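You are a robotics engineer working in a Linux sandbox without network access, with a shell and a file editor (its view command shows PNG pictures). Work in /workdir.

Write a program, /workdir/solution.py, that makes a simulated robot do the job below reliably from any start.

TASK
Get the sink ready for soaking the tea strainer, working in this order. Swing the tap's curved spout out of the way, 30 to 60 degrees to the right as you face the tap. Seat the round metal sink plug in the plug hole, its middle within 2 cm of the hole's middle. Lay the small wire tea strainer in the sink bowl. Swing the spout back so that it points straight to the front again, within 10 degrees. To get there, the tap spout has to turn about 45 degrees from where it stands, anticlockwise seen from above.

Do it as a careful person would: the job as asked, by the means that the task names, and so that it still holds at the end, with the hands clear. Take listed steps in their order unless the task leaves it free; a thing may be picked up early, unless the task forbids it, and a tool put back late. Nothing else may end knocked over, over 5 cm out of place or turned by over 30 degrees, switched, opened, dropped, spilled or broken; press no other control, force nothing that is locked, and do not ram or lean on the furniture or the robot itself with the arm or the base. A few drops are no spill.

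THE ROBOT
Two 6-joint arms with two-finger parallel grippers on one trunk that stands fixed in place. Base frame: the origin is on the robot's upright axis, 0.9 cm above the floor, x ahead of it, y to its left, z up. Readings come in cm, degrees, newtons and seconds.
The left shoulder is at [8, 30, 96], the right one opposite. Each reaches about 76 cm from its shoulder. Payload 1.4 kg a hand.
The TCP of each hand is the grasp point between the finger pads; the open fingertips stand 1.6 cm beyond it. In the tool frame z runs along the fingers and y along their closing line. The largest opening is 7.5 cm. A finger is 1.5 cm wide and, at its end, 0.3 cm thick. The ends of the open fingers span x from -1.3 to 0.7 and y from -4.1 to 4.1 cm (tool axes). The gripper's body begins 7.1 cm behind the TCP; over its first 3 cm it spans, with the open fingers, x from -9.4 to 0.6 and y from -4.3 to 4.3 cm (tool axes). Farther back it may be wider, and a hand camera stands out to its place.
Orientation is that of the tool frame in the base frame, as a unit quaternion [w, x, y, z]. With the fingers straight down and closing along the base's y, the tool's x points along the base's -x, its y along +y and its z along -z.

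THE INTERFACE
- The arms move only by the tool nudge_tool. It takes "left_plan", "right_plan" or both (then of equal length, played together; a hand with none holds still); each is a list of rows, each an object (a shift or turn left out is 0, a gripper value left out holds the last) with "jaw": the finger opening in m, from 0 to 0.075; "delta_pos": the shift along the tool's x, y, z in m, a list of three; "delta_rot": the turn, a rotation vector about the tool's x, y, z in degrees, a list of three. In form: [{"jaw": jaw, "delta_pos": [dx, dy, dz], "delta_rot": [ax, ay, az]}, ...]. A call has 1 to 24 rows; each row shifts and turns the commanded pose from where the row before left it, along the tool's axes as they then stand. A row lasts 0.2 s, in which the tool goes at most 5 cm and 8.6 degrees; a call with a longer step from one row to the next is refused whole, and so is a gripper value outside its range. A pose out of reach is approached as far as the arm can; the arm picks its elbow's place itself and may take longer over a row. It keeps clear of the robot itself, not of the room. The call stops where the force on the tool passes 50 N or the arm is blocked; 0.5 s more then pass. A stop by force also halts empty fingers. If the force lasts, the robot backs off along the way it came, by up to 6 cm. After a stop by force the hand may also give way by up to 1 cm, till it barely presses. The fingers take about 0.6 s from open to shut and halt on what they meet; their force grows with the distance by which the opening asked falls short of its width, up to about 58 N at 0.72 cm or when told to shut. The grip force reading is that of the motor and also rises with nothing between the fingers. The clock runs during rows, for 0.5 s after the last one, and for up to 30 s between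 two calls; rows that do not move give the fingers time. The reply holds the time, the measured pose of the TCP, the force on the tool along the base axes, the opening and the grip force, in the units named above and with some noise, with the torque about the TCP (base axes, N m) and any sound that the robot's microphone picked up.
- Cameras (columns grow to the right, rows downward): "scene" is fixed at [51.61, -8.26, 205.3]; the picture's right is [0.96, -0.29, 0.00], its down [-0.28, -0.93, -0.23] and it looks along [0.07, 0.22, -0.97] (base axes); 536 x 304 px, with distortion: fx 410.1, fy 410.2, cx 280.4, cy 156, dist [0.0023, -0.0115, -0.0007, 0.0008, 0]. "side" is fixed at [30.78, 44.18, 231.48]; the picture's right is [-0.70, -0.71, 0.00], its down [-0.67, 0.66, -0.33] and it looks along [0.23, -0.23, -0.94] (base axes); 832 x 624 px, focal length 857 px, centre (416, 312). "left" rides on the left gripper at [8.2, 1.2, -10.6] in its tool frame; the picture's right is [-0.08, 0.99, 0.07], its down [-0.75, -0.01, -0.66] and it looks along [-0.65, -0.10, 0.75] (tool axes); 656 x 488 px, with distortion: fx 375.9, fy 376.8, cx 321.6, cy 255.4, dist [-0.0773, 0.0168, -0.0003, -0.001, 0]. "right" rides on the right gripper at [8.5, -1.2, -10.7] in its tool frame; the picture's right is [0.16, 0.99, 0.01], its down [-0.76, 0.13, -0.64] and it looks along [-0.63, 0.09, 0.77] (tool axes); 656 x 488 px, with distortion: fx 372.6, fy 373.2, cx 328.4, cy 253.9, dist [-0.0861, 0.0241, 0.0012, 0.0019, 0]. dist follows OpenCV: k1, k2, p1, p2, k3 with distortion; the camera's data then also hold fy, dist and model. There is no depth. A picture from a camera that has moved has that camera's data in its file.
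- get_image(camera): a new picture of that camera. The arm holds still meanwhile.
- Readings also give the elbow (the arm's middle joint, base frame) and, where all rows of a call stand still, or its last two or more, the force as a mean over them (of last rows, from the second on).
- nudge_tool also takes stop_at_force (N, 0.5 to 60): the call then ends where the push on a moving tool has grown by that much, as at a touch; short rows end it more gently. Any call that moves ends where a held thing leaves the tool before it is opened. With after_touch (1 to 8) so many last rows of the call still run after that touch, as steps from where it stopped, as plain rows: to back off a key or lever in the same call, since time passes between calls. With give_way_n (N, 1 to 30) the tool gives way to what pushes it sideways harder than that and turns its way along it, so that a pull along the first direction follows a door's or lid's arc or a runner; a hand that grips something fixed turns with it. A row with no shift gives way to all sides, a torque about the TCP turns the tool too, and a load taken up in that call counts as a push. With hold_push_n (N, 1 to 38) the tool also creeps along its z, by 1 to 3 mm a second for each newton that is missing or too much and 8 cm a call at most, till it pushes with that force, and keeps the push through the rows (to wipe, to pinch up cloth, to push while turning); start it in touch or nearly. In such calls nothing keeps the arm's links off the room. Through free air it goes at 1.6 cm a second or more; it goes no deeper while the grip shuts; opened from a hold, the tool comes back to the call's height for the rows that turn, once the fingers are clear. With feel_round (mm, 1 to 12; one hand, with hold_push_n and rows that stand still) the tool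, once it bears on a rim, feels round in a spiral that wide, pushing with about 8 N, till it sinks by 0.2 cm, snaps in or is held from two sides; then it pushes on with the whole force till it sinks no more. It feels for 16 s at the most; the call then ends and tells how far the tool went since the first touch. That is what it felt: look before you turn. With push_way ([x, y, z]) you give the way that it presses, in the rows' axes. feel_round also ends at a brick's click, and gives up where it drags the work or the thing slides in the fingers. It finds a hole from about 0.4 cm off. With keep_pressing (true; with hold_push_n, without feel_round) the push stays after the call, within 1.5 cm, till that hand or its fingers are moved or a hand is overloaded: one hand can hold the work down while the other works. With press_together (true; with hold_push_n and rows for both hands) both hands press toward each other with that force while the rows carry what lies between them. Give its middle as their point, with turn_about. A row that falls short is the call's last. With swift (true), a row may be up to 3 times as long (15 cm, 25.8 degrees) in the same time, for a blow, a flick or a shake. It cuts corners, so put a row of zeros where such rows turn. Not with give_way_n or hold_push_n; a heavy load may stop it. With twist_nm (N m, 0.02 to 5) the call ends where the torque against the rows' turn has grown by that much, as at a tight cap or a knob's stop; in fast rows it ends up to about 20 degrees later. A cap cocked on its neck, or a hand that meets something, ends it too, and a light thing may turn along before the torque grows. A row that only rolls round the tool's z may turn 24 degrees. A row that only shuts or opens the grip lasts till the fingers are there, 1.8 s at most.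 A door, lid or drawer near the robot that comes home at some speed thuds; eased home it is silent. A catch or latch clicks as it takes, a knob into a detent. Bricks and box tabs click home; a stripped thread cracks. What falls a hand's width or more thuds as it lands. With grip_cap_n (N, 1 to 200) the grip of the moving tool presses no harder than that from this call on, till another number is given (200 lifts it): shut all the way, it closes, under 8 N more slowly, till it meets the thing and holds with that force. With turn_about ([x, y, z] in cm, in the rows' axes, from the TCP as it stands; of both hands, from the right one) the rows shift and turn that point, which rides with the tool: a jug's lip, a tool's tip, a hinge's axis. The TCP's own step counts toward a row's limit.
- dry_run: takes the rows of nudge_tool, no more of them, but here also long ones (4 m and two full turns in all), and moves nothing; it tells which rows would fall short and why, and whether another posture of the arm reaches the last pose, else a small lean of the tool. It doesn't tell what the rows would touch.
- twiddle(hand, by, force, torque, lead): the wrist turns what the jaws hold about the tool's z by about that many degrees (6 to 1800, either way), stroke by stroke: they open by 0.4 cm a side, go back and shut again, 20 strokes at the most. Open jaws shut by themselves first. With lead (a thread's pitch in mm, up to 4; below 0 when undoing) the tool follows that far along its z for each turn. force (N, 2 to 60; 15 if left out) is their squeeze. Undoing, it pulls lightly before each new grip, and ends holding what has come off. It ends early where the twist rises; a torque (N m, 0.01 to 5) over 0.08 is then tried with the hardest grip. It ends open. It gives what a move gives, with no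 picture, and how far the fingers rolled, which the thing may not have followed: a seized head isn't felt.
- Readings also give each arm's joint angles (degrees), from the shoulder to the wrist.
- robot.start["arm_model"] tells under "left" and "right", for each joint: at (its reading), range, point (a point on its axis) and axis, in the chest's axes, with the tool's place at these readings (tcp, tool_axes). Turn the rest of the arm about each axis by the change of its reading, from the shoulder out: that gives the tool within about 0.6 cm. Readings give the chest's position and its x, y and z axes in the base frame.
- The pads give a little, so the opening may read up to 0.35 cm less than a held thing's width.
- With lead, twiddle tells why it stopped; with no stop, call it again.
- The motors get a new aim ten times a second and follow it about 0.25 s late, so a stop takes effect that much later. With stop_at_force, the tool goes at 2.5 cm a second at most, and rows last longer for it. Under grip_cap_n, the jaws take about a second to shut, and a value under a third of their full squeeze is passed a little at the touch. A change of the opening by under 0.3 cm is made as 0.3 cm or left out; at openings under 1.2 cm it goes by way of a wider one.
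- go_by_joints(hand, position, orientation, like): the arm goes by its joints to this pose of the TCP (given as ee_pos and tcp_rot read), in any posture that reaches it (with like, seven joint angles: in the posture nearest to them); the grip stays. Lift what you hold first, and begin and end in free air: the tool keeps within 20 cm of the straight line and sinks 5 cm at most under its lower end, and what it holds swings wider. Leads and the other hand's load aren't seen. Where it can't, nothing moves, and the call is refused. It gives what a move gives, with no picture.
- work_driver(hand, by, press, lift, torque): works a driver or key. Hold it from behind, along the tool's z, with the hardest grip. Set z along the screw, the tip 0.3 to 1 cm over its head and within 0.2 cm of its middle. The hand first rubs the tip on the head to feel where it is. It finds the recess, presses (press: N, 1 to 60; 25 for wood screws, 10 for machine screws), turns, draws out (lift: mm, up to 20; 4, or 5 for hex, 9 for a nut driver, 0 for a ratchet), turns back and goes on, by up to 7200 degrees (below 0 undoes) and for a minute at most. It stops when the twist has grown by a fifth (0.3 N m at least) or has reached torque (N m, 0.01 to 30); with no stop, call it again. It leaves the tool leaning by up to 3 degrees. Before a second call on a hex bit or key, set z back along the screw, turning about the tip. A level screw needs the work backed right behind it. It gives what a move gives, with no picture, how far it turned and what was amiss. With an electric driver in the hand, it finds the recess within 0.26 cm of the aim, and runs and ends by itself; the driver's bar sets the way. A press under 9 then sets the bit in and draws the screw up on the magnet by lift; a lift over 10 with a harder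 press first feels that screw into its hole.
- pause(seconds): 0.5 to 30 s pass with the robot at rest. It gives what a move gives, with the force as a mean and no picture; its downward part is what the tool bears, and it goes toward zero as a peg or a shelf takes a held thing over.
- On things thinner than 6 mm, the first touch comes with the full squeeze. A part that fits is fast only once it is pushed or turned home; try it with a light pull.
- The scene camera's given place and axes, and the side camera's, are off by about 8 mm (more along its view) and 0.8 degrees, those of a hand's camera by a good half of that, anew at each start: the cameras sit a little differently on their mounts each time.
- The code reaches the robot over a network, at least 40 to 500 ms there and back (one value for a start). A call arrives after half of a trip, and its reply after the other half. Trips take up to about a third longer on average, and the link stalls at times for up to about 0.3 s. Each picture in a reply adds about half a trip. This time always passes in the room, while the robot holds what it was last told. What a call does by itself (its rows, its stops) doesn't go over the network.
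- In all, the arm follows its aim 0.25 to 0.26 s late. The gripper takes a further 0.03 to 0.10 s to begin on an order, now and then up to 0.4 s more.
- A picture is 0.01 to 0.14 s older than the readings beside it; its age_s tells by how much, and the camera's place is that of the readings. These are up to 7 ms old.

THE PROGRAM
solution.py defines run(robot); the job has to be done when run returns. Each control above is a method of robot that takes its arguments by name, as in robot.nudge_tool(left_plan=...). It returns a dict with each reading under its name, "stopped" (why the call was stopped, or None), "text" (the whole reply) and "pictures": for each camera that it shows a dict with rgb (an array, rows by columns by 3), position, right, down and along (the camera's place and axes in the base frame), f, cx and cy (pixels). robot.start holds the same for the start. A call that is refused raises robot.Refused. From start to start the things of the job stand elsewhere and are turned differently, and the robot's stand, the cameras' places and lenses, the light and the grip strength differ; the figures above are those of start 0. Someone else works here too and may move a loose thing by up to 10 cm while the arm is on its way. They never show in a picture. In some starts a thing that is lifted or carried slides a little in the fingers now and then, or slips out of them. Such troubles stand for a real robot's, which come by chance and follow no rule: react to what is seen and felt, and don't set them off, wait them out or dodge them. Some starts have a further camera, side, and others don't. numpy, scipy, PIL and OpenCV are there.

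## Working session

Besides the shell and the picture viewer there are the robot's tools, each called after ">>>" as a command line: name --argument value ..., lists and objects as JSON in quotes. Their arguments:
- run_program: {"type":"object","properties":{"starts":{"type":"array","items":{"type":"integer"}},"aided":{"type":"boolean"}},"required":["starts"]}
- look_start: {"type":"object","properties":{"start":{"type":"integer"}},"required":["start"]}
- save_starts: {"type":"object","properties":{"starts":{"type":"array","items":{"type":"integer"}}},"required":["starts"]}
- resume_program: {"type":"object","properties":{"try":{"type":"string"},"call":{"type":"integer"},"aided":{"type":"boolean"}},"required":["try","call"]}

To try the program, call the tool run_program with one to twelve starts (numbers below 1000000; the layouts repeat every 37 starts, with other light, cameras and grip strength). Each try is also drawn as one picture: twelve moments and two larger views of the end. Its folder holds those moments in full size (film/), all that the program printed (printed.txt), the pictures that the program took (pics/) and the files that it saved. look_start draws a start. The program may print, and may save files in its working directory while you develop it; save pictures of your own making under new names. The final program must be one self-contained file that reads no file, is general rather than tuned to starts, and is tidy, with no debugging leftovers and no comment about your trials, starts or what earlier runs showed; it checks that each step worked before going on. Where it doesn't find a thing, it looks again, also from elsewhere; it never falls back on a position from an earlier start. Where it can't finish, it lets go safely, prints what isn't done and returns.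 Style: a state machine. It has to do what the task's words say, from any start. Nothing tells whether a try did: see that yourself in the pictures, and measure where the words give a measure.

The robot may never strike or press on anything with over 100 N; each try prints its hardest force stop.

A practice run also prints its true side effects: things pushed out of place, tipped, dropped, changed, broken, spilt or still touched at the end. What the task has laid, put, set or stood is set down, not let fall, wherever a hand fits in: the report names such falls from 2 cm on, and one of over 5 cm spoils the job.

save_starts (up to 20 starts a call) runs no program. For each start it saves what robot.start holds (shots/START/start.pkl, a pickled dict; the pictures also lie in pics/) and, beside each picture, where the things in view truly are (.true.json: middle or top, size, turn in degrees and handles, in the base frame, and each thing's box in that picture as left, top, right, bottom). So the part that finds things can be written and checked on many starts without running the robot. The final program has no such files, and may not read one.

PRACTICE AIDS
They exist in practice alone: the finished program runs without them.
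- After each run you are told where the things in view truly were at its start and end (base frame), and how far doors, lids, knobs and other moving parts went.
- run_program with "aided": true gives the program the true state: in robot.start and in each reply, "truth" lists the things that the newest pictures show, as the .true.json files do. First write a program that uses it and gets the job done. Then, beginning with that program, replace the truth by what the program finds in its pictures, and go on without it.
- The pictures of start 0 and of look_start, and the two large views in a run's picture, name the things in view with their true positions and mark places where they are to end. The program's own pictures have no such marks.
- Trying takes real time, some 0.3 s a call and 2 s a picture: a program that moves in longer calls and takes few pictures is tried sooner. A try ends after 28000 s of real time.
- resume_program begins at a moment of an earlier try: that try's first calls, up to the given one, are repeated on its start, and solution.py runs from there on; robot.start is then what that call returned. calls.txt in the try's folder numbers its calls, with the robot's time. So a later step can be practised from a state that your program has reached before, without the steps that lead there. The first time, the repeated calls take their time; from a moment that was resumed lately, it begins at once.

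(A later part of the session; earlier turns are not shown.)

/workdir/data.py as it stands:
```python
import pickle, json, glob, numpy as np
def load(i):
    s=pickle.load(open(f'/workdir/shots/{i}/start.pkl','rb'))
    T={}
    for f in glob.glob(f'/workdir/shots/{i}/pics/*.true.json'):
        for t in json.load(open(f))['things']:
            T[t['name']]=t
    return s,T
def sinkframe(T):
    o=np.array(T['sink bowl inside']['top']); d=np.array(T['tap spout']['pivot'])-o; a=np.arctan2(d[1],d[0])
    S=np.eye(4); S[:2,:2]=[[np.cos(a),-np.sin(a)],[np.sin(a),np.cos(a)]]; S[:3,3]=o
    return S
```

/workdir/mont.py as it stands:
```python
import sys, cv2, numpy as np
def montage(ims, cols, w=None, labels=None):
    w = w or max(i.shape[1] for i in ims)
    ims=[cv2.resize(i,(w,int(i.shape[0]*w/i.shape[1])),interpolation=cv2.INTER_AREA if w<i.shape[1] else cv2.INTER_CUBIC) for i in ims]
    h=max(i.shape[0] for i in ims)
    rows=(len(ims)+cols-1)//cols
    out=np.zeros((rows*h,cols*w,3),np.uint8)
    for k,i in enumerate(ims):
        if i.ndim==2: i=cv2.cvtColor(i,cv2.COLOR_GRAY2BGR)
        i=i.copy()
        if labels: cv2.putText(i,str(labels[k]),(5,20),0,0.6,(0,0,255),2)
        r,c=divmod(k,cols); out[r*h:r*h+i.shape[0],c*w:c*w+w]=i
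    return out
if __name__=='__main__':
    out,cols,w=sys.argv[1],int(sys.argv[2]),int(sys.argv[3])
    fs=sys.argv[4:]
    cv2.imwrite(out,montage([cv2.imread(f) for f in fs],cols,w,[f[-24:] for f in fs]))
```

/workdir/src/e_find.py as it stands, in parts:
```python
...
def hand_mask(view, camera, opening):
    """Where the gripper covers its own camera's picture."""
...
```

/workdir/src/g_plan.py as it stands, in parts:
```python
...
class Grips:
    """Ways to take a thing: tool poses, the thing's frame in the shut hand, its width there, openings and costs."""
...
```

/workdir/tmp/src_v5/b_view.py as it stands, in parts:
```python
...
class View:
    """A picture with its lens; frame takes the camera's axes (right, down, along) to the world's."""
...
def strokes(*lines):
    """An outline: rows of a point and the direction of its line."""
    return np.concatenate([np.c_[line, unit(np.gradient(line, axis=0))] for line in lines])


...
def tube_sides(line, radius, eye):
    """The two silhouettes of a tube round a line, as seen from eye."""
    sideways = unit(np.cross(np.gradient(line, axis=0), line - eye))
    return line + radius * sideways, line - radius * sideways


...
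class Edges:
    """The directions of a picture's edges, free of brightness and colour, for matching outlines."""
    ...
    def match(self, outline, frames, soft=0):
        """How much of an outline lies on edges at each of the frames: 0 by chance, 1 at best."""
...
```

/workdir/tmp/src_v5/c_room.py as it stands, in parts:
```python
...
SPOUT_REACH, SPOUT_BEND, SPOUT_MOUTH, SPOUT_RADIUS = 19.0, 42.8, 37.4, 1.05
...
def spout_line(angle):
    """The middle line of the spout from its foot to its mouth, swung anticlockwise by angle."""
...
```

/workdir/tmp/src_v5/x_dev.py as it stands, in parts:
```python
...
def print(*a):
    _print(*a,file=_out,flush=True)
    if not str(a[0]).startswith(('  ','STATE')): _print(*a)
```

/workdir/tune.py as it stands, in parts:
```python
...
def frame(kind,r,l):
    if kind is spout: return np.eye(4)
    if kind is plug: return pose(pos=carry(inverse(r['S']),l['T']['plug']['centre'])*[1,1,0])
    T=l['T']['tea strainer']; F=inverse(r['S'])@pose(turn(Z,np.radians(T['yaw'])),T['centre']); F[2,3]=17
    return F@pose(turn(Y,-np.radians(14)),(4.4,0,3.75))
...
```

>>> run_program --starts '[2112,2097,2111,2076,2128,2107]' --aided true

```text
start 2112: the program ran to its end; ended at 250 s after 75 calls; force stops 0; side effects: none; picture: runs/036_start2112/film.png
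truly, at the start (base frame, cm): tap spout middle [75.1, -56.3, 117.6], turned to 0.0 degrees (shut 0.0, open 60.0); plug middle [79.6, -33.9, 74.7], turned 170.0 degrees; kitchen sink plug hole top [66.7, -46.6, 73.4], turned -139.0 degrees; tea strainer middle [32.2, -72.9, 92.7], turned -98.0 degrees; sink bowl inside top [64.8, -44.4, 73.4], turned -139.0 degrees; sponge middle [16.8, -68.8, 92.0]; dish brush middle [10.2, -81.0, 92.4], turned -55.0 degrees; washing-up liquid bottle middle [35.2, -88.0, 100.3], turned 172.0 degrees; bottle cap middle [35.2, -88.0, 109.7], turned 172.0 degrees
truly, at the end (base frame, cm): tap spout middle [72.4, -61.5, 117.6], turned to 44.6 degrees (shut 0.0, open 60.0); plug middle [80.2, -34.8, 74.7], turned 171.0 degrees; kitchen sink plug hole top [66.7, -46.6, 73.4], turned -139.0 degrees; tea strainer middle [32.2, -72.9, 92.7], turned -98.0 degrees; sink bowl inside top [64.8, -44.4, 73.4], turned -139.0 degrees
truly, parts that move: tap spout turns from 0 (shut) to 60 (open) degrees: 0 at the start, -0.4 to 44.6 on the way, 44.6 at the end; tap lever turns from 0 (shut) to 40 (open) degrees: 0 at the start, 0 to 0 on the way, 0 at the end; left sink unit sink cupboard door turns from 0 (shut) to 94 (open) degrees: 0 at the start, 0 to 0 on the way, 0 at the end
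Setback in drag_plug: no arm reaches the plug
Setback in drag_plug: no arm reaches the plug
Setback in drag_plug: no arm reaches the plug
Setback in drag_plug: no arm reaches the plug
Setback in drag_plug: no arm reaches the plug
Setback in drag_plug: no arm reaches the plug
Setback in drag_plug: no arm reaches the plug
Setback in drag_plug: no arm reaches the plug
Setback in drag_plug: no arm reaches the plug
Not done: seating the plug; laying the strainer in the bowl; swinging the spout back.

start 2097: the program ran to its end; ended at 328 s after 102 calls; force stops 0; side effects: none; picture: runs/036_start2097/film.png
truly, at the start (base frame, cm): tap spout middle [77.0, 28.7, 119.2], turned to 0.0 degrees (shut 0.0, open 60.0); plug middle [62.5, 42.9, 76.3], turned 31.0 degrees; kitchen sink plug hole top [64.3, 28.1, 75.0], turned -87.0 degrees; tea strainer middle [67.3, -15.3, 94.3], turned -45.0 degrees; sink bowl inside top [61.3, 28.0, 75.0], turned -87.0 degrees; dish cloth middle [55.1, -60.4, 92.0], its own corners [[37.8, -46.5, 92.0], [41.1, -76.6, 92.1], [71.4, -73.8, 92.0], [68.1, -43.8, 92.0]], 100% lying open; sponge middle [50.1, -18.7, 93.6]; top sink unit drawer middle [58.1, -50.3, 79.6], slid to 0.0 (shut 0.0, open 47.5); dish brush middle [62.4, -33.6, 93.9], turned 19.0 degrees
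truly, at the end (base frame, cm): tap spout middle [77.0, 29.4, 119.2], turned to -5.0 degrees (shut 0.0, open 60.0); plug middle [64.5, 28.1, 76.3], turned -96.0 degrees; kitchen sink plug hole top [64.3, 28.1, 75.0], turned -87.0 degrees; tea strainer middle [53.7, 27.8, 77.3], turned 93.0 degrees; sink bowl inside top [61.3, 28.0, 75.0], turned -87.0 degrees; sponge middle [50.1, -18.7, 93.6]
truly, parts that move: tap spout turns from 0 (shut) to 60 (open) degrees: 0 at the start, -5 to 45.2 on the way, -5 at the end; top sink unit drawer slides from 0 (shut) to 475 (open) mm: 0 at the start, 0 to 0 on the way, 0 at the end; tap lever turns from 0 (shut) to 40 (open) degrees: 0 at the start, 0 to 0 on the way, 0 at the end; left sink unit sink cupboard door turns from 0 (shut) to 94 (open) degrees: 0 at the start, 0 to 0 on the way, 0 at the end
Setback in take_strainer: the strainer does not show where it was
Done.

start 2111: the program ran to its end; ended at 305 s after 109 calls; force stops 0; side effects: none; picture: runs/036_start2111/film.png
truly, at the start (base frame, cm): tap spout middle [83.5, 25.3, 119.2], turned to 0.0 degrees (shut 0.0, open 60.0); plug middle [74.3, 26.3, 76.3], turned 71.0 degrees; kitchen sink plug hole top [70.8, 26.3, 75.0], turned -95.0 degrees; tea strainer middle [65.7, -11.3, 94.3], turned -34.0 degrees; sink bowl inside top [67.8, 26.6, 75.0], turned -95.0 degrees; dish cloth middle [50.1, -60.2, 92.1], its own corners [[34.8, -44.2, 92.1], [34.2, -74.4, 92.1], [64.5, -75.7, 92.1], [65.2, -45.4, 92.1]], 100% lying open; dish brush middle [52.0, -31.3, 94.0], turned 36.0 degrees; sponge middle [45.7, -17.5, 93.6]; top sink unit drawer middle [54.5, -50.6, 79.6], slid to 0.0 (shut 0.0, open 47.5)
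truly, at the end (base frame, cm): tap spout middle [83.4, 25.0, 119.2], turned to 1.8 degrees (shut 0.0, open 60.0); plug middle [69.7, 26.2, 76.3], turned 79.0 degrees; kitchen sink plug hole top [70.8, 26.3, 75.0], turned -95.0 degrees; tea strainer middle [63.9, 33.6, 77.4], turned 55.0 degrees; sink bowl inside top [67.8, 26.6, 75.0], turned -95.0 degrees; sponge middle [45.7, -17.5, 93.6]; dish brush middle [52.0, -31.3, 94.0], turned 36.0 degrees
truly, parts that move: tap spout turns from 0 (shut) to 60 (open) degrees: 0 at the start, -0.5 to 46.5 on the way, 1.8 at the end; top sink unit drawer slides from 0 (shut) to 475 (open) mm: 0 at the start, 0 to 0 on the way, 0 at the end; tap lever turns from 0 (shut) to 40 (open) degrees: 0 at the start, 0 to 0 on the way, 0 at the end
Setback in take_plug: the fingers missed the plug
Done.

start 2076: the program ran to its end; ended at 242 s after 73 calls; force stops 0; side effects: none; picture: runs/036_start2076/film.png
truly, at the start (base frame, cm): tap spout middle [81.1, 29.2, 118.2], turned to 0.0 degrees (shut 0.0, open 60.0); plug middle [73.5, 35.3, 75.3], turned -30.0 degrees; kitchen sink plug hole top [68.4, 28.2, 74.0], turned -85.0 degrees; tea strainer middle [68.1, -5.4, 93.3], turned 107.0 degrees; sink bowl inside top [65.5, 27.9, 74.0], turned -85.0 degrees; sponge middle [45.9, -19.7, 92.6]; dish brush middle [67.2, -34.1, 92.9], turned -3.0 degrees; tap lever middle [89.4, 24.0, 98.2], turned to 0.0 degrees (shut 0.0, open 40.0); top sink unit drawer middle [65.2, -50.4, 78.6], slid to 0.0 (shut 0.0, open 47.5); dish cloth middle [62.6, -60.7, 91.0], its own corners [[44.8, -47.4, 91.1], [49.2, -77.3, 91.1], [79.4, -73.4, 91.1], [74.9, -43.5, 91.1]], 100% lying open
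truly, at the end (base frame, cm): tap spout middle [81.1, 29.1, 118.2], turned to 1.2 degrees (shut 0.0, open 60.0); plug middle [68.4, 28.2, 75.5], turned -34.0 degrees; kitchen sink plug hole top [68.4, 28.2, 74.0], turned -85.0 degrees; tea strainer middle [70.5, 39.8, 76.3], turned 166.0 degrees; sink bowl inside top [65.5, 27.9, 74.0], turned -85.0 degrees; sponge middle [45.9, -19.7, 92.6]; dish brush middle [67.2, -34.1, 92.9], turned -3.0 degrees; top sink unit drawer middle [65.2, -50.4, 78.6], slid to 0.0 (shut 0.0, open 47.5); dish cloth middle [62.6, -60.7, 91.0], its own corners [[44.8, -47.4, 91.1], [49.2, -77.3, 91.1], [79.4, -73.4, 91.1], [74.9, -43.5, 91.1]], 100% lying open
truly, parts that move: tap spout turns from 0 (shut) to 60 (open) degrees: 0 at the start, -0.1 to 44.5 on the way, 1.2 at the end; tap lever turns from 0 (shut) to 40 (open) degrees: 0 at the start, 0 to 0 on the way, 0 at the end; top sink unit drawer slides from 0 (shut) to 475 (open) mm: 0 at the start, 0 to 0 on the way, 0 at the end
Done.

start 2128: the program ran to its end; ended at 281 s after 95 calls; force stops 0; side effects: none; picture: runs/036_start2128/film.png
truly, at the start (base frame, cm): tap spout middle [58.4, 72.8, 118.8], turned to 0.0 degrees (shut 0.0, open 60.0); plug middle [40.7, 63.3, 75.9], turned -155.0 degrees; kitchen sink plug hole top [48.5, 64.8, 74.6], turned -51.0 degrees; tea strainer middle [72.0, 31.8, 93.9], turned -53.0 degrees; sink bowl inside top [46.2, 62.9, 74.6], turned -51.0 degrees
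truly, at the end (base frame, cm): tap spout middle [58.7, 72.4, 118.8], turned to 3.7 degrees (shut 0.0, open 60.0); plug middle [48.7, 64.7, 75.9], turned 69.0 degrees; kitchen sink plug hole top [48.5, 64.8, 74.6], turned -51.0 degrees; tea strainer middle [37.0, 74.2, 76.9], turned 21.0 degrees; sink bowl inside top [46.2, 62.9, 74.6], turned -51.0 degrees
truly, parts that move: tap spout turns from 0 (shut) to 60 (open) degrees: 0 at the start, 0 to 45.1 on the way, 3.7 at the end; tap lever turns from 0 (shut) to 40 (open) degrees: 0 at the start, 0 to 0 on the way, 0 at the end; top sink unit drawer slides from 0 (shut) to 475 (open) mm: 0 at the start, 0 to 0 on the way, 0 at the end; second sink unit drawer slides from 0 (shut) to 475 (open) mm: 0 at the start, 0 to 0 on the way, 0 at the end
Setback in seat_plug: the left arm was stopped: stopped in row 6 (left hand): the held thing left the tool; the commanded pose is now the measured one
Setback in take_strainer: the strainer does not show where it was
Done.

start 2107: the program ran to its end; ended at 262 s after 79 calls; force stops 0; side effects: none; picture: runs/036_start2107/film.png
truly, at the start (base frame, cm): tap spout middle [77.7, 37.5, 118.8], turned to 0.0 degrees (shut 0.0, open 60.0); plug middle [49.2, 54.0, 75.9], turned 12.0 degrees; kitchen sink plug hole top [65.0, 37.7, 74.6], turned -91.0 degrees; tea strainer middle [65.0, 2.6, 93.9], turned 151.0 degrees; sink bowl inside top [62.0, 37.7, 74.6], turned -91.0 degrees; dish cloth middle [50.3, -50.1, 91.7], its own corners [[33.9, -35.1, 91.7], [35.3, -65.4, 91.7], [65.7, -64.5, 91.7], [64.3, -34.3, 91.7]], 100% lying open; top sink unit drawer middle [54.0, -40.2, 79.2], slid to 0.0 (shut 0.0, open 47.5); sponge middle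 [46.0, -9.8, 93.2]
truly, at the end (base frame, cm): tap spout middle [77.8, 36.9, 118.8], turned to 4.6 degrees (shut 0.0, open 60.0); plug middle [65.1, 37.8, 76.0], turned -41.0 degrees; kitchen sink plug hole top [65.0, 37.7, 74.6], turned -91.0 degrees; tea strainer middle [64.2, 45.5, 77.0], turned -159.0 degrees; sink bowl inside top [62.0, 37.7, 74.6], turned -91.0 degrees; dish cloth middle [50.3, -50.1, 91.7], its own corners [[33.9, -35.1, 91.7], [35.3, -65.4, 91.7], [65.7, -64.5, 91.7], [64.3, -34.3, 91.7]], 100% lying open; top sink unit drawer middle [54.0, -40.2, 79.2], slid to 0.0 (shut 0.0, open 47.5); sponge middle [46.0, -9.8, 93.2]
truly, parts that move: tap spout turns from 0 (shut) to 60 (open) degrees: 0 at the start, 0 to 43 on the way, 4.6 at the end; top sink unit drawer slides from 0 (shut) to 475 (open) mm: 0 at the start, 0 to 0 on the way, 0 at the end; tap lever turns from 0 (shut) to 40 (open) degrees: 0 at the start, 0 to 0 on the way, 0 at the end; left sink unit sink cupboard door turns from 0 (shut) to 94 (open) degrees: 0 at the start, 0 to 0 on the way, 0 at the end
Done.
```

```bash
cd /workdir && python chk.py 036; sed -n '/STATE take_plug/,$p' runs/036_start2112/trace.txt | cut -c1-150 | head -48
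```

```text
2076 KAApTSpstLscBB sink 0.87(1) 1.24(2) look>=0.00 cl 2.2 B set_jaw F 13 T travel w 2.26 2.06 0.19 2.24
     plug 58 84 72 54 61; str 62 66 64; fit 28(0.9); spout 33 33 54 37;
2097 KAApTSpst!stLstLscBB sink 1.05(3) 1.12(1) look>=0.37 cl 1.0 B release F 18 B settle w 2.15 1.95 0.42 1.73 2.27
     plug 68 61 78 51 69; str 77 85 74 74 64; fit 16 15 67; spout 33 49 50 16(6.5);
2107 KAApTSpstLscBB sink 0.76(1) 1.20(1) look>=0.45 cl 0.8 B release F 13 S glide w 2.16 2.1 0.66 2.19
     plug 70 65 68 55 70; str 83 70 54; fit 44; spout 29 28 23 29;
2111 KAApT!pTSpstLstLscBB sink 1.12(1) 1.28(1) look>=0.49 cl 1.7 S glide F 12 c travel w 2.23 0.0 1.83 1.74 1.71 2.26
     plug 70 76 70 88 69 65 54 75; str 75 86 58 73; fit 63(0.8) 50; spout 31 43 38 45;
2112 KAApTDpTD!pTD!pTD!pTD!pTD!pTD!pTD!pTD!pTD! sink 0.98(2) 1.18(0) look>=0.68 cl 0.2 D settle F 15 p travel w 2.2 0.0
     plug 73 73 52 54 67 71 80 72 77 78 87 74; str ; fit ; spout 53 55;
2128 KAApTS!SpTSpst!stLscBB sink 1.05(1) 1.20(2) look>=0.00 cl 0.8 B release F 14 s travel w 2.21 1.96 2.0 0.5 2.21
     plug 78 77 90 74 87 59 75; str 71 79 75 74; fit 17 16; spout 32 31(4.0) 52 24; S:travel:stopped in row 6 (left hand): the held thing left the tool; the comman
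STATE take_plug
   plan left inf
   plan right inf
STATE drag_plug
   drag left inf [ 1.5 18.1  2.5] y27 p31 l-42
   drag right 32.1 [ 1.6 17.   2.6] y95 p53 l-44
   drag right 32.1 [ 1.6 17.   2.6] y95 p53 l-44
     travel r t67 [ 0.8 15.1  9. ] y97 p49 l-40 lag [ 0.   0.1 -0.9] F [ 1. -0.  1.] w 2.99 0.0 cl5.5 
   look 5 0.69 [ 0.8 14.8  8.8] y97 p49 l-39
   FOUND plug 0.52 [ 1.9 18.   0. ] truth (array([ 1.8, 18.1, -0.1]), 0)
   drag right 35.6 [ 1.4 16.9  2.7] y90 p57 l-40
     travel r t72 [ 0.4 14.7  6.7] y91 p55 l-39 lag [0.4 0.1 1.5] F [ 8. -0. -2.] w 2.99 0.1 cl2.3 
     settle r t74 [-0.2 16.   4.6] y91 p57 l-40 lag [ 0.   0.  -0.5] F [-7.  0.  2.] w 2.99 0.1 cl0.5 
     settle r t76 [ 1.7 17.1  3.3] y89 p57 l-40 lag [-0.3  0.1 -1.2] F [-6.  1.  3.] w 2.99 0.1 cl0.2 
     settle r t79 [ 1.7 17.1  3.3] y90 p57 l-41 lag [-0.2  0.1 -0.1] F [ 7. -1. -2.] w 2.99 0.1 cl0.3 
     settle r t81 [ 1.6 17.   3.2] y90 p57 l-40 lag [-0.2  0.1 -0.3] F [-3. -0.  0.] w 2.99 0.1 cl0.4 
     set_jaw r t84 [ 1.5 17.3  3.7] y90 p58 l-41 lag [-0.3 -0.1 -0.8] F [ 2. -0. -1.] w 0.0 23.0 cl0.5 
     glide r t91 [1.7 8.1 3. ] y91 p56 l-39 lag [ 0.3 -0.3  1.1] F [ 4. -0. -3.] w 0.0 23.1 cl1.1 
     release r t94 [1.6 8.1 2.9] y91 p56 l-39 lag [ 0.4 -0.4  1.2] F [-1. -0. -0.] w 3.1 0.1 cl1.0 
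     release r t97 [0.6 5.8 7.5] y92 p55 l-38 lag [ 0.5 -0.2  1.5] F [ 0.  1. -2.] w 3.1 0.0 cl3.1 
STATE find_plug
     travel r t107 [-4.4  5.1 13.7] y-55 p-9 l32 lag [-0.1 -0.1 -0.7] F [-5.  1.  1.] w 7.51 0.0 cl5.6 
   look 6 0.78 [-4.8  5.3 13.6] y-55 p-9 l32
   FOUND plug 0.54 [ 3. 18.  0.] truth (array([ 2.9, 17.9, -0.1]), 0)
STATE take_plug
   plan left inf
   plan right inf
STATE drag_plug
   drag left inf [ 2.5 18.2  2.5] y27 p31 l-42
   drag right inf [ 2.5 17.8  2.5] y64 p31 l-42
     travel r t118 [-44.  -20.3  30.6] y67 p12 l1 lag [-0.2 -0.3 -0.2] F [2. 1. 2.] w 7.51 0.0 cl14.1 
     travel l t122 [-42.5   7.4  40.6] y1 p49 l10 lag [ 0.3 -0.2 -0.3] F [-4.  3. -4.] w 7.51 0.1 cl5.8 
   look 7 1.10 [-43.5   9.   38.1] y1 p42 l11
   drag left inf [ 2.5 18.2  2.5] y26 p31 l-42
Setback in drag_plug: no arm reaches the plug
STATE find_plug
     travel l t127 [-90.2  17.6  29.9] y69 p3 l2 lag [-0.1 -0.   0.1] F [ 2. -0.  2.] w 3.04 0.1 cl9.3 
     travel r t132 [-9.3 15.7 19.5] y15 p33 l40 lag [ 0.4 -0.1 -0.4] F [-9.  0. -1.] w 7.51 0.0 cl4.1 
   look 8 0.80 [-9.2 15.8 19.6] y15 p34 l39
   FOUND plug 0.67 [ 3.  17.9  0. ] truth (array([ 2.9, 17.9, -0.1]), 0)
STATE take_plug
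   plan left inf
   plan right inf
STATE drag_plug
   drag left inf [ 2.5 18.1  2.5] y26 p31 l-42
   drag right inf [ 2.5 17.8  2.5] y64 p31 l-42
     travel r t141 [-44.2 -20.1  30.7] y67 p12 l0 lag [-0.1 -0.3 -0.3] F [ 2. -0.  1.] w 7.51 0.0 cl13.9 
   drag left inf [ 2.5 18.1  2.5] y26 p31 l-42
```

```bash
cd /workdir && sed -n '/STATE take_plug/,$p' runs/036_start2111/trace.txt | cut -c1-150 | head -75;  sed -n '/STATE swing_back/,$p' runs/036_start2097/trace.txt | cut -c1-150 | head -24
```

```text
STATE take_plug
   plan left 6.3 [6.2 0.3 2.4] y-15 p50 l13 2.0
   plan right inf
     travel l t59 [4.7 0.6 9.6] y-15 p51 l13 lag [-0.3 -0.2 -1.2] F [-2.  0.  1.] w 4.15 0.0 cl5.5 
   look 5 0.71 [4.2 0.9 9.6] y-15 p51 l13
   FOUND plug 0.70 [6.7 0.2 0. ] truth (array([ 6.5,  0.3, -0.1]), 0)
     settle l t63 [ 5.3 -0.2  5.2] y-15 p50 l13 lag [-0.1 -0.2 -0.7] F [-8.  1.  1.] w 4.15 0.0 cl4.3 
     settle l t65 [6.9 0.4 3.3] y-14 p51 l14 lag [-0.7 -0.2 -1.4] F [-5. -0.  2.] w 4.15 0.1 cl2.0 
     settle l t67 [6.6 0.  2.9] y-15 p51 l13 lag [-0.4  0.  -0.1] F [-0. -0.  0.] w 4.15 0.1 cl1.7 
     settle l t69 [6.3 0.2 3. ] y-15 p49 l13 lag [-0.4  0.2 -0.6] F [-0.  0.  1.] w 4.15 0.1 cl2.1 
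     set_jaw l t72 [6.4 0.2 2.8] y-15 p50 l13 lag [-0.5  0.1 -0.5] F [-1.  1.  0.] w 0.0 0.1 cl2.0 
Setback in take_plug: the fingers missed the plug
STATE find_plug
     release l t74 [6.4 0.2 2.6] y-15 p50 l13 lag [-0.4  0.2 -0.2] F [ 3. -0.  1.] w 4.15 0.0 cl1.7 
     release l t77 [4.5 0.1 8.4] y-15 p49 l13 lag [-0.1  0.4  0.6] F [ 9. -2. -1.] w 4.15 0.1 cl5.6 
     travel l t80 [ 2.6 -0.4 23.6] y-70 p-7 l57 lag [-0.4 -0.2  0.9] F [ 6. -1. -1.] w 7.44 0.1 cl8.8 
   look 6 0.63 [ 2.5 -0.6 23.3] y-71 p-7 l57
   FOUND plug 0.88 [5.1 0.7 0. ] truth (array([ 5. ,  0.7, -0.1]), 0)
     travel l t84 [-12.5  -0.3  40.7] y-82 p-17 l47 lag [-0.3  0.2  0.7] F [ 0.  1. -2.] w 7.44 0.0 cl12.2 
   look 7 0.86 [-12.2  -0.1  41.1] y-82 p-17 l46
   FOUND plug 0.69 [4.6 0.7 0. ] truth (array([ 5. ,  0.7, -0.1]), 0)
STATE take_plug
   plan left 2.5 [4.2 0.6 2.4] y6 p48 l0 2.0
   plan right inf
     travel l t92 [2.8 0.1 9.4] y6 p49 l0 lag [-0.2  0.3 -0.9] F [-11.   1.   1.] w 4.5 0.0 cl3.6 
   look 8 0.60 [ 3.  -0.4  9.5] y6 p48 l0
   FOUND plug 0.65 [5.2 0.7 0. ] truth (array([ 5. ,  0.7, -0.1]), 0)
     settle l t96 [4.3 0.8 5.6] y6 p49 l-0 lag [-0.3  0.1 -0.7] F [-9.  1.  2.] w 4.5 0.1 cl4.9 
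     settle l t98 [5.  0.9 2.7] y6 p49 l-0 lag [-0.3 -0.1 -0.8] F [-12.  -0.   3.] w 4.5 0.1 cl2.1 
     set_jaw l t101 [5.3 0.9 2.7] y6 p49 l0 lag [-0.6 -0.1 -0.8] F [ 3. -0.  0.] w 1.83 26.7 cl2.1 
STATE seat_plug
     glide l t104 [4.9 0.9 5.2] y6 p48 l0 lag [ 0.3 -0.2  1. ] F [-7.  1. -0.] w 1.83 26.5 cl4.8 
     travel l t105 [2.8 0.1 4. ] y5 p47 l0 lag [ 0.2 -0.2  1.2] F [ 9. -1. -2.] w 1.83 26.5 cl3.4 
   look 9 0.57 [2.7 0.4 3.9] y5 p47 l0
     settle l t108 [2.8 0.1 3.8] y6 p48 l-0 lag [ 0.3 -0.4  1.1] F [ 5.  1. -1.] w 1.83 26.6 cl3.5 
     settle l t110 [ 2.8 -0.1  2.7] y6 p48 l0 lag [ 0.  -0.3 -0.4] F [-3.  0.  2.] w 1.83 26.9 cl2.2 
     glide l t113 [ 2.9 -0.2  2.1] y6 p48 l0 lag [-0.1 -0.2  0.1] F [-10.   2.  -0.] w 1.83 26.3 cl1.7 
     release l t115 [ 3.  -0.1  2.2] y6 p48 l0 lag [-0.1 -0.2  0.1] F [-7.  1.  1.] w 4.53 0.1 cl1.8 
     release l t118 [ 1.3 -0.5  7.6] y6 p48 l0 lag [-0.2 -0.1  1. ] F [ 5.  1. -2.] w 4.53 0.0 cl2.1 
STATE find_plug
     travel l t123 [ 2.   4.3 13.4] y-36 p27 l41 lag [ 0.1 -0.1  1.4] F [ 0.  1. -3.] w 7.5 0.2 cl4.5 
   look 10 0.59 [ 2.   4.3 13.4] y-36 p27 l41
   FOUND plug 0.54 [ 2.  -0.2  0. ] truth (array([ 1.9, -0.2, -0.1]), 0)
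STATE find_strainer
     travel l t130 [-46.    1.4  29.2] y5 p13 l2 lag [-0.3 -0.2 -0.1] F [ 2. -1.  3.] w 7.5 0.1 cl10.7 
     travel r t135 [-31.4 -28.1  41.4] y24 p41 l12 lag [ 0.3  0.2 -0.2] F [-1. -2. -2.] w 7.5 0.1 cl5.7 
   look 11 1.02 [-30.2 -27.4  41.1] y24 p42 l9
     travel r t139 [-14.5 -43.9  34.8] y-67 p-23 l37 lag [ 0.1 -0.   0.1] F [ 1. -0.  1.] w 7.5 0.0 cl12.8 
   look 12 1.04 [-14.7 -43.2  35.2] y-68 p-24 l37
   FOUND str 0.75 (array([  0.8, -37.9,  19.5]), -30, 1) truth (array([  1.1, -37.9,  19.7]), -29, 0)
     travel r t148 [ -5.8 -44.5  30.9] y-71 p-24 l41 lag [ 0.4 -0.1 -0.2] F [-4.  0. -2.] w 7.5 0.1 cl8.9 
   look 13 1.01 [ -5.8 -44.4  31. ] y-71 p-25 l41
   FOUND str 0.86 (array([  0.7, -38. ,  19.6]), -30, 1) truth (array([  1.1, -37.9,  19.7]), -29, 0)
STATE take_strainer
   plan left inf
   plan right 11.9 [ -2.  -36.4  18.8] y-10 p45 l0 1.7227029828984721
     travel r t160 [ -3.6 -36.3  25.4] y-10 p47 l2 lag [ 0.1  0.1 -0.4] F [-7. -4. -3.] w 4.19 0.1 cl7.6 
   look 14 0.75 [ -3.6 -36.2  25.7] y-10 p47 l2
   FOUND fit 0.63 (array([  0.3, -37.8,  19.8]), -29, 1) truth (array([  1.1, -37.9,  19.7]), -29, 0)
     travel r t161 [ -3.9 -36.3  25.7] y-10 p47 l1 lag [-0.   0.2 -0.5] F [-6. -4. -2.] w 4.19 0.1 cl7.8 
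     settle r t164 [ -3.3 -36.1  21.9] y-9 p45 l-0 lag [ 0.2 -0.  -0.6] F [2. 2. 2.] w 4.19 0.2 cl5.1 
     settle r t166 [ -2.5 -36.2  18.9] y-9 p45 l-0 lag [ 0.2 -0.3 -0.7] F [-7. -2. -2.] w 4.19 0.0 cl2.3 
     set_jaw r t168 [ -2.2 -36.   18.8] y-9 p45 l-0 lag [-0.1 -0.4 -0.6] F [6. 2. 2.] w 1.74 31.6 cl2.0 
STATE lay_strainer
     glide r t171 [ -2.3 -36.3  20.6] y-9 p44 l-0 lag [ 0.2 -0.1  0.3] F [3. 1. 1.] w 1.74 31.9 cl4.0 
     travel r t176 [-21.3 -26.9  20.6] y-15 p45 l-0 lag [ 0.  -0.2  0.7] F [3. 5. 1.] w 1.74 32.3 cl5.4 
   look 15 0.62 [-21.6 -26.8  20.3] y-15 p45 l-0
     settle r t178 [-21.6 -27.1  19.9] y-15 p45 l-0 lag [ 0.3 -0.2  0.6] F [4. 6. 1.] w 1.74 31.8 cl5.0 
     settle r t181 [-21.5 -27.1  18.8] y-15 p46 l1 lag [ 0.3 -0.3  0.1] F [3. 6. 1.] w 1.74 31.8 cl4.2 
     glide r t184 [-21.5 -27.2  18.8] y-15 p46 l1 lag [ 0.3 -0.3  0.2] F [-1.  0. -0.] w 1.74 32.4 cl4.1 
     release r t186 [-21.5 -27.2  18.8] y-15 p46 l0 lag [ 0.3 -0.2  0.2] F [1. 4. 2.] w 4.22 0.0 cl4.1 
     release r t188 [-22.9 -26.9  24.9] y-15 p46 l1 lag [-0.   0.1  0.2] F [-2. -4. -3.] w 4.22 0.1 cl6.9 
STATE find_strainer
     travel r t193 [-19.3 -30.6  29.7] y-39 p-27 l31 lag [ 0.3 -0.2 -0.2] F [-4. -1. -2.] w 7.5 0.1 cl8.4 
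   look 16 0.81 [-18.7 -30.6  29.7] y-39 p-27 l31
STATE swing_back
     travel l t282 [-12.4  -8.3  57.2] y61 p6 l-70 lag [-0.2 -0.6  0.4] F [2. 1. 4.] w 7.5 0.1 cl14.3 
   look 20 1.00 [-12.   -7.5  57.4] y62 p6 l-71
   FOUND spout 0.50 44.5 truth 43.7
     travel l t291 [  4.4 -16.1  39.5] y29 p105 l-1 lag [ 0.1 -0.3 -1.1] F [2. 0. 3.] w 7.5 0.1 cl8.2 
     settle l t294 [  7.3 -14.9  39.2] y30 p105 l-0 lag [ 0.4  0.  -0.6] F [-7.  4. -2.] w 7.5 0.0 cl5.5 
     settle l t297 [ 10.6 -12.9  40.5] y30 p105 l0 lag [ 0.4 -0.1 -0.7] F [-7.  4. -0.] w 7.5 0.1 cl2.2 
     set_jaw l t302 [ 10.8 -12.7  40.3] y30 p105 l-0 lag [ 0.2 -0.2 -0.5] F [-8.  4.  0.] w 2.27 16.7 cl2.1 
     glide l t307 [ 4.8 -2.1 40.2] y-17 p105 l1 lag [0.1 1.6 0.4] F [ 2. -2. -1.] w 2.27 16.5 cl11.6 
     settle l t309 [ 4.8 -1.6 40.1] y-17 p105 l0 lag [0.4 2.7 0.4] F [-7. -3. -2.] w 2.27 15.9 cl11.9 
     settle l t312 [ 4.8 -1.5 40.1] y-17 p105 l0 lag [0.8 3.7 0.5] F [-14.  -3.  -5.] w 2.27 15.6 cl11.9 
     settle l t315 [ 5.4  1.1 40.1] y-10 p104 l-0 lag [0.6 2.  0.5] F [-18.  -2.  -3.] w 2.2 16.1 cl13.0 
     release l t317 [ 5.9  2.8 40.5] y-6 p105 l-1 lag [0.3 0.4 0.1] F [-5. -0. -2.] w 7.5 0.0 cl1.0 
     release l t320 [-0.8  3.8 38.3] y-6 p105 l-0 lag [-0.4 -0.1  0.6] F [ 5. -0. -0.] w 7.5 0.0 cl7.5 
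STATE swing_back
     travel l t324 [-17.9  -0.   39.7] y2 p61 l-0 lag [-0.2  0.   0.5] F [ 0.  1. -3.] w 7.5 0.0 cl13.0 
   look 21 0.95 [-17.7   0.1  39.5] y3 p61 l-0
   FOUND spout 0.16 1.5 truth -5.0
     travel l t328 [-40.3   8.6  28.6] y17 p5 l-2 lag [-0.1 -0.3 -0.2] F [2. 0. 2.] w 7.5 0.0 cl9.5 
Done.
```

```bash
cd /workdir; for v in tmp/src_v[2-4]; do echo $v; grep -n -A9 "def drags" $v/g_plan.py | head -12; grep -n "drag_jaw, drag_push" $v/g_plan.py; done; ls runs | awk -F_start '{ if ($2%37==3) printf "%s ", $0}'; cat t35.py
```

```text
tmp/src_v2
tmp/src_v3
tmp/src_v4
86:    def drags(self, toward):
87-        """Pinches of the knob, rolled to keep the camera off the floor, that shove it sideways and then pull."""
88-        options = grid(np.arange(-30, 31, 3), np.arange(50, 69), np.arange(-60, 61, 5), (0.7, 0.95, 1.15, 1.35))
89-        (yaw, pitch, roll), short = np.radians(options[:, :3].T), options[:, 3:]
90-        rots = attitude(bearing(-toward) + yaw, pitch) @ turn(Z, roll)
91-        first = backed(pose(rots, self.frame[:3, 3] + PLUG_KNOB), short, 0)
92-        sideways = unit(rots[:, :, 1] * (1, 1, 0) * (rots[:, :, 1] @ toward)[:, None])
93-        way = [first, shifted(first, 2 * sideways + 0.4 * Z), shifted(first, (HOLE - self.frame[:3, 3]) / 2)]
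94-        return way, 30 * rots[:, 2, 1] ** 2 + 8 * short[:, 0] ** 2
95-
--
126:    def drags(self, toward):
23:    drag_jaw, drag_push, seat_push = 0.0, 0.0, 0.0
73:    drag_jaw, drag_push, seat_push = 3.4, 0.0, 8.0
111:    drag_jaw, drag_push, seat_push = 0.0, 4.0, 3.0
005_start114 015_start3 016_start40 017_start40 018_start40 019_start77 020_start3 021_start3 023_start2001 025_start2001 026_start2001 026_start2038 026_start2075 026_start2112 026_start2149 027_start2112 027_start2186 027_start2223 027_start2260 027_start2297 028_start2112 028_start2334 028_start2371 028_start2408 033_start2112 033_start2445 033_start2482 034_start2112 035_start2112 036_start2112 from dev import *
class R: pass
for d in sorted(glob.glob('runs/028_*')):
    st=int(d.split('start')[-1])
    if st%37!=3: continue
    L=pickle.load(open(d+'/log.pkl','rb'))
    ls=[l for l in L if l['tag'] in('drag_plug','take_plug')]
    l=ls[0]
    r=R(); r.start=load(3) if isinstance(load(3),dict) else load(3)[0]
    w=World(); w.sink=l['sink']; w.loose=dict(l['loose']); w.spout=l['spout']
    a=Arm(r,l['h'],w); a.errors=l['err']; a.camera=l['cam']
    p=Plug(w); t=carry(inverse(l['S']),l['T']['plug']['centre']); t[2]=0
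    u=unit((t-a.foot)*(1,1,0)); out=[]
    for extra in (-.5,0,.4,.8,1.2):
        p.put(pose(pos=t+extra*u)); c,way=p.plan_drag(a)
        out.append('%.1f(%.2f p%.0f)'%(c,np.linalg.norm(way[0][:3,3]-t-extra*u-PLUG_KNOB),np.degrees(np.arccos(-way[0][2,2]))))
    print(st,l['h'],t,'dist %.1f'%np.linalg.norm((t-a.foot)[:2]),*out)
```

```bash
cd /workdir && export OMP_NUM_THREADS=1 OPENBLAS_NUM_THREADS=1
cat > t45.py <<'EOF'
from dev import *
def fs(edges):
    weights = {0.2: 0.15, 0.6: 0.15, SPOUT_RADIUS: 0.7, 1.7: -0.2, 2.1: -0.2}
    eye, angles, scores = edges.view.frame[:3, 3], np.radians(np.arange(-12, 20, 0.5)), []
    for angle in angles:
        line = spout_line(angle)[16:]
        scores.append(sum(weight * edges.match(strokes(*tube_sides(line, radius, eye)), np.eye(4), 1)[0] for radius, weight in weights.items()))
    return np.degrees(angles[np.argmax(scores)]), max(scores)
out=[]
for d in sorted(glob.glob('runs/02[38]_*')+glob.glob('runs/03[236]_*')):
    try: L=pickle.load(open(d+'/log.pkl','rb'))
    except Exception: continue
    for l in L:
        if l['found'] and l['found'][0][0]=='spout' and l['T']['tap spout']['now']<15:
            v=View(l['pic']); v.frame=l['true']@l['cam']; a,s=fs(Edges(v,hand_mask(v,l['cam'],l['w']))); out.append((a-l['T']['tap spout']['now'],s,l['T']['tap spout']['now']))
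o=np.array(out); print(len(o),np.sort(o[:,0])[[0,1,2,3,len(o)//2,-4,-3,-2,-1]],np.sort(o[:,1])[:6],o[o[:,2]<-1])
EOF
python t45.py; for d in runs/036_*; do grep -A7 "set_jaw.* w 2\.[1-3].* 1[4-9]\.[0-9] " $d/trace.txt | grep "glide\|settle\|set_jaw" | cut -c5-90; grep "FOUND spout" $d/trace.txt | awk '{printf "%s/%s ",$4,$6}'; echo; done | head -60
```

```text
76 [-3.5 -2.7 -1.7 -1.   0.   1.5  2.5  2.7  3. ] [0.23 0.24 0.24 0.26 0.26 0.26] [[ 0.5   0.34 -5.  ]]
 set_jaw l t33 [ 5.1 -0.5 40.2] y-35 p110 l-0 lag [ 0.3 -0.  -0.2] F [-5. -0. -1.] w 2
 glide l t38 [ 10.9 -13.2  40.3] y10 p110 l-0 lag [ 0.2 -0.3 -0.5] F [-9.  3. -0.] w 2
 settle l t41 [ 10.9 -13.2  40.5] y10 p110 l-0 lag [-0.2 -0.4  0.4] F [10. -2.  0.] w 
 set_jaw l t220 [ 10.8 -13.2  40.5] y9 p110 l0 lag [ 0.2  0.1 -0.7] F [-2.  1.  1.] w 
 glide l t225 [ 5.2 -0.8 40.5] y-33 p110 l0 lag [ 0.1  0.2 -0.5] F [-3. -2.  1.] w 2.2
 settle l t228 [ 5.2 -0.8 40.5] y-33 p110 l0 lag [-0.1  0.3 -0.7] F [ 3. -3.  3.] w 2.
0.0/0.0 43.0/44.5 44.5/44.5 1.0/1.2 
 set_jaw l t28 [ 5.3 -0.5 40.3] y-20 p100 l0 lag [ 0.3  0.1 -0.4] F [ 0.  0. -0.] w 2.
 glide l t33 [ 11.  -12.6  40.2] y26 p100 l-1 lag [ 0.  -0.7 -0.5] F [-7.  5.  0.] w 2
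 settle l t36 [ 10.9 -12.7  40.3] y26 p100 l-1 lag [-0.5 -1.   0.5] F [ 7. -0.  1.] w 
 set_jaw l t302 [ 10.8 -12.7  40.3] y30 p105 l-0 lag [ 0.2 -0.2 -0.5] F [-8.  4.  0.] 
 glide l t307 [ 4.8 -2.1 40.2] y-17 p105 l1 lag [0.1 1.6 0.4] F [ 2. -2. -1.] w 2.27 1
 settle l t309 [ 4.8 -1.6 40.1] y-17 p105 l0 lag [0.4 2.7 0.4] F [-7. -3. -2.] w 2.27 
 settle l t312 [ 4.8 -1.5 40.1] y-17 p105 l0 lag [0.8 3.7 0.5] F [-14.  -3.  -5.] w 2.
 settle l t315 [ 5.4  1.1 40.1] y-10 p104 l-0 lag [0.6 2.  0.5] F [-18.  -2.  -3.] w 2
0.0/0.0 43.5/43.7 44.5/43.7 1.5/-5.0 
 set_jaw l t28 [ 5.4 -0.4 40.1] y-4 p99 l-0 lag [ 0.2  0.  -0.2] F [-4. -1. -0.] w 2.1
 glide l t34 [ 10.  -12.1  40.1] y43 p100 l-0 lag [ 0.8 -1.  -0.3] F [-9.  4. -1.] w 2
 settle l t36 [ 10.4 -12.4  40.2] y42 p99 l-0 lag [ 0.9 -1.6  0. ] F [2. 0. 0.] w 2.16
 set_jaw l t241 [ 10.2 -12.3  40.3] y37 p95 l-0 lag [ 0.3  0.2 -0.4] F [ 2. -1.  2.] w
 glide l t246 [ 5.3 -1.7 40.1] y-5 p95 l0 lag [ 0.3  1.6 -0.3] F [-8. -4.  1.] w 2.19 
 settle l t249 [ 5.2 -1.3 40.2] y-6 p95 l0 lag [ 0.3  2.4 -0.3] F [-5. -4. -0.] w 2.19
0.5/0.0 42.5/43.0 42.0/43.0 4.5/4.6 
 set_jaw l t26 [ 5.2 -0.3 40.3] y-41 p115 l-0 lag [ 0.2  0.1 -0.3] F [8. 3. 1.] w 2.23
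 glide l t32 [ 10.8 -13.   40.7] y6 p115 l-1 lag [ 0.1 -0.5 -0.7] F [-4.  1. -0.] w 2.
 settle l t34 [ 10.7 -13.   40.5] y5 p116 l-0 lag [-0.3 -0.8  0.4] F [10. -1.  2.] w 2
 set_jaw l t285 [ 10.7 -13.   40.5] y4 p115 l-0 lag [ 0.2 -0.  -0.5] F [-3.  1.  1.] w
 glide l t290 [ 5.2 -0.9 40.1] y-39 p114 l-0 lag [ 0.   0.4 -0.2] F [-7. -2. -0.] w 2.
 settle l t292 [ 5.2 -0.8 40.1] y-39 p115 l-0 lag [-0.2  0.5  0.1] F [-2. -2. -0.] w 2
-1.0/0.0 45.0/45.1 44.5/45.1 1.0/1.8 
 set_jaw r t26 [ 5.4 -0.3 40. ] y2 p90 l0 lag [ 0.1 -0.3 -0.3] F [-1.  0.  1.] w 2.2 1
 glide r t31 [ 10.4 -13.   40. ] y45 p90 l-0 lag [ 0.3 -0.4 -0.4] F [-7.  4.  0.] w 2.
 settle r t33 [ 10.6 -13.1  40. ] y46 p90 l-0 lag [ 0.4 -0.2 -0.3] F [-8.  4.  1.] w 2
1.5/0.0 45.5/44.6 
 set_jaw l t26 [ 5.3 -0.1 40.1] y-4 p95 l0 lag [ 0.4 -0.  -0.3] F [-3. -3.  0.] w 2.21
 glide l t31 [ 10.8 -12.5  40.1] y41 p94 l0 lag [ 0.5 -0.4 -0.2] F [-9. -1. -0.] w 2.2
 settle l t33 [ 10.7 -12.5  40.2] y40 p95 l0 lag [ 0.4 -1.   0.5] F [6. 4. 1.] w 2.21 
 set_jaw l t262 [ 10.5 -12.8  40.1] y39 p95 l0 lag [ 0.2  0.2 -0.4] F [-5. -2. -1.] w 
 glide l t267 [ 5.1 -1.3 40.1] y-5 p95 l0 lag [-0.6  0.8  0.4] F [ 2. -2. -1.] w 2.2 1
 settle l t269 [ 5.1 -1.  40.1] y-6 p95 l0 lag [-0.9  1.4  0.4] F [-1. -4. -1.] w 2.2 
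0.5/0.0 41.0/45.0 44.5/45.0 2.0/3.7 
```

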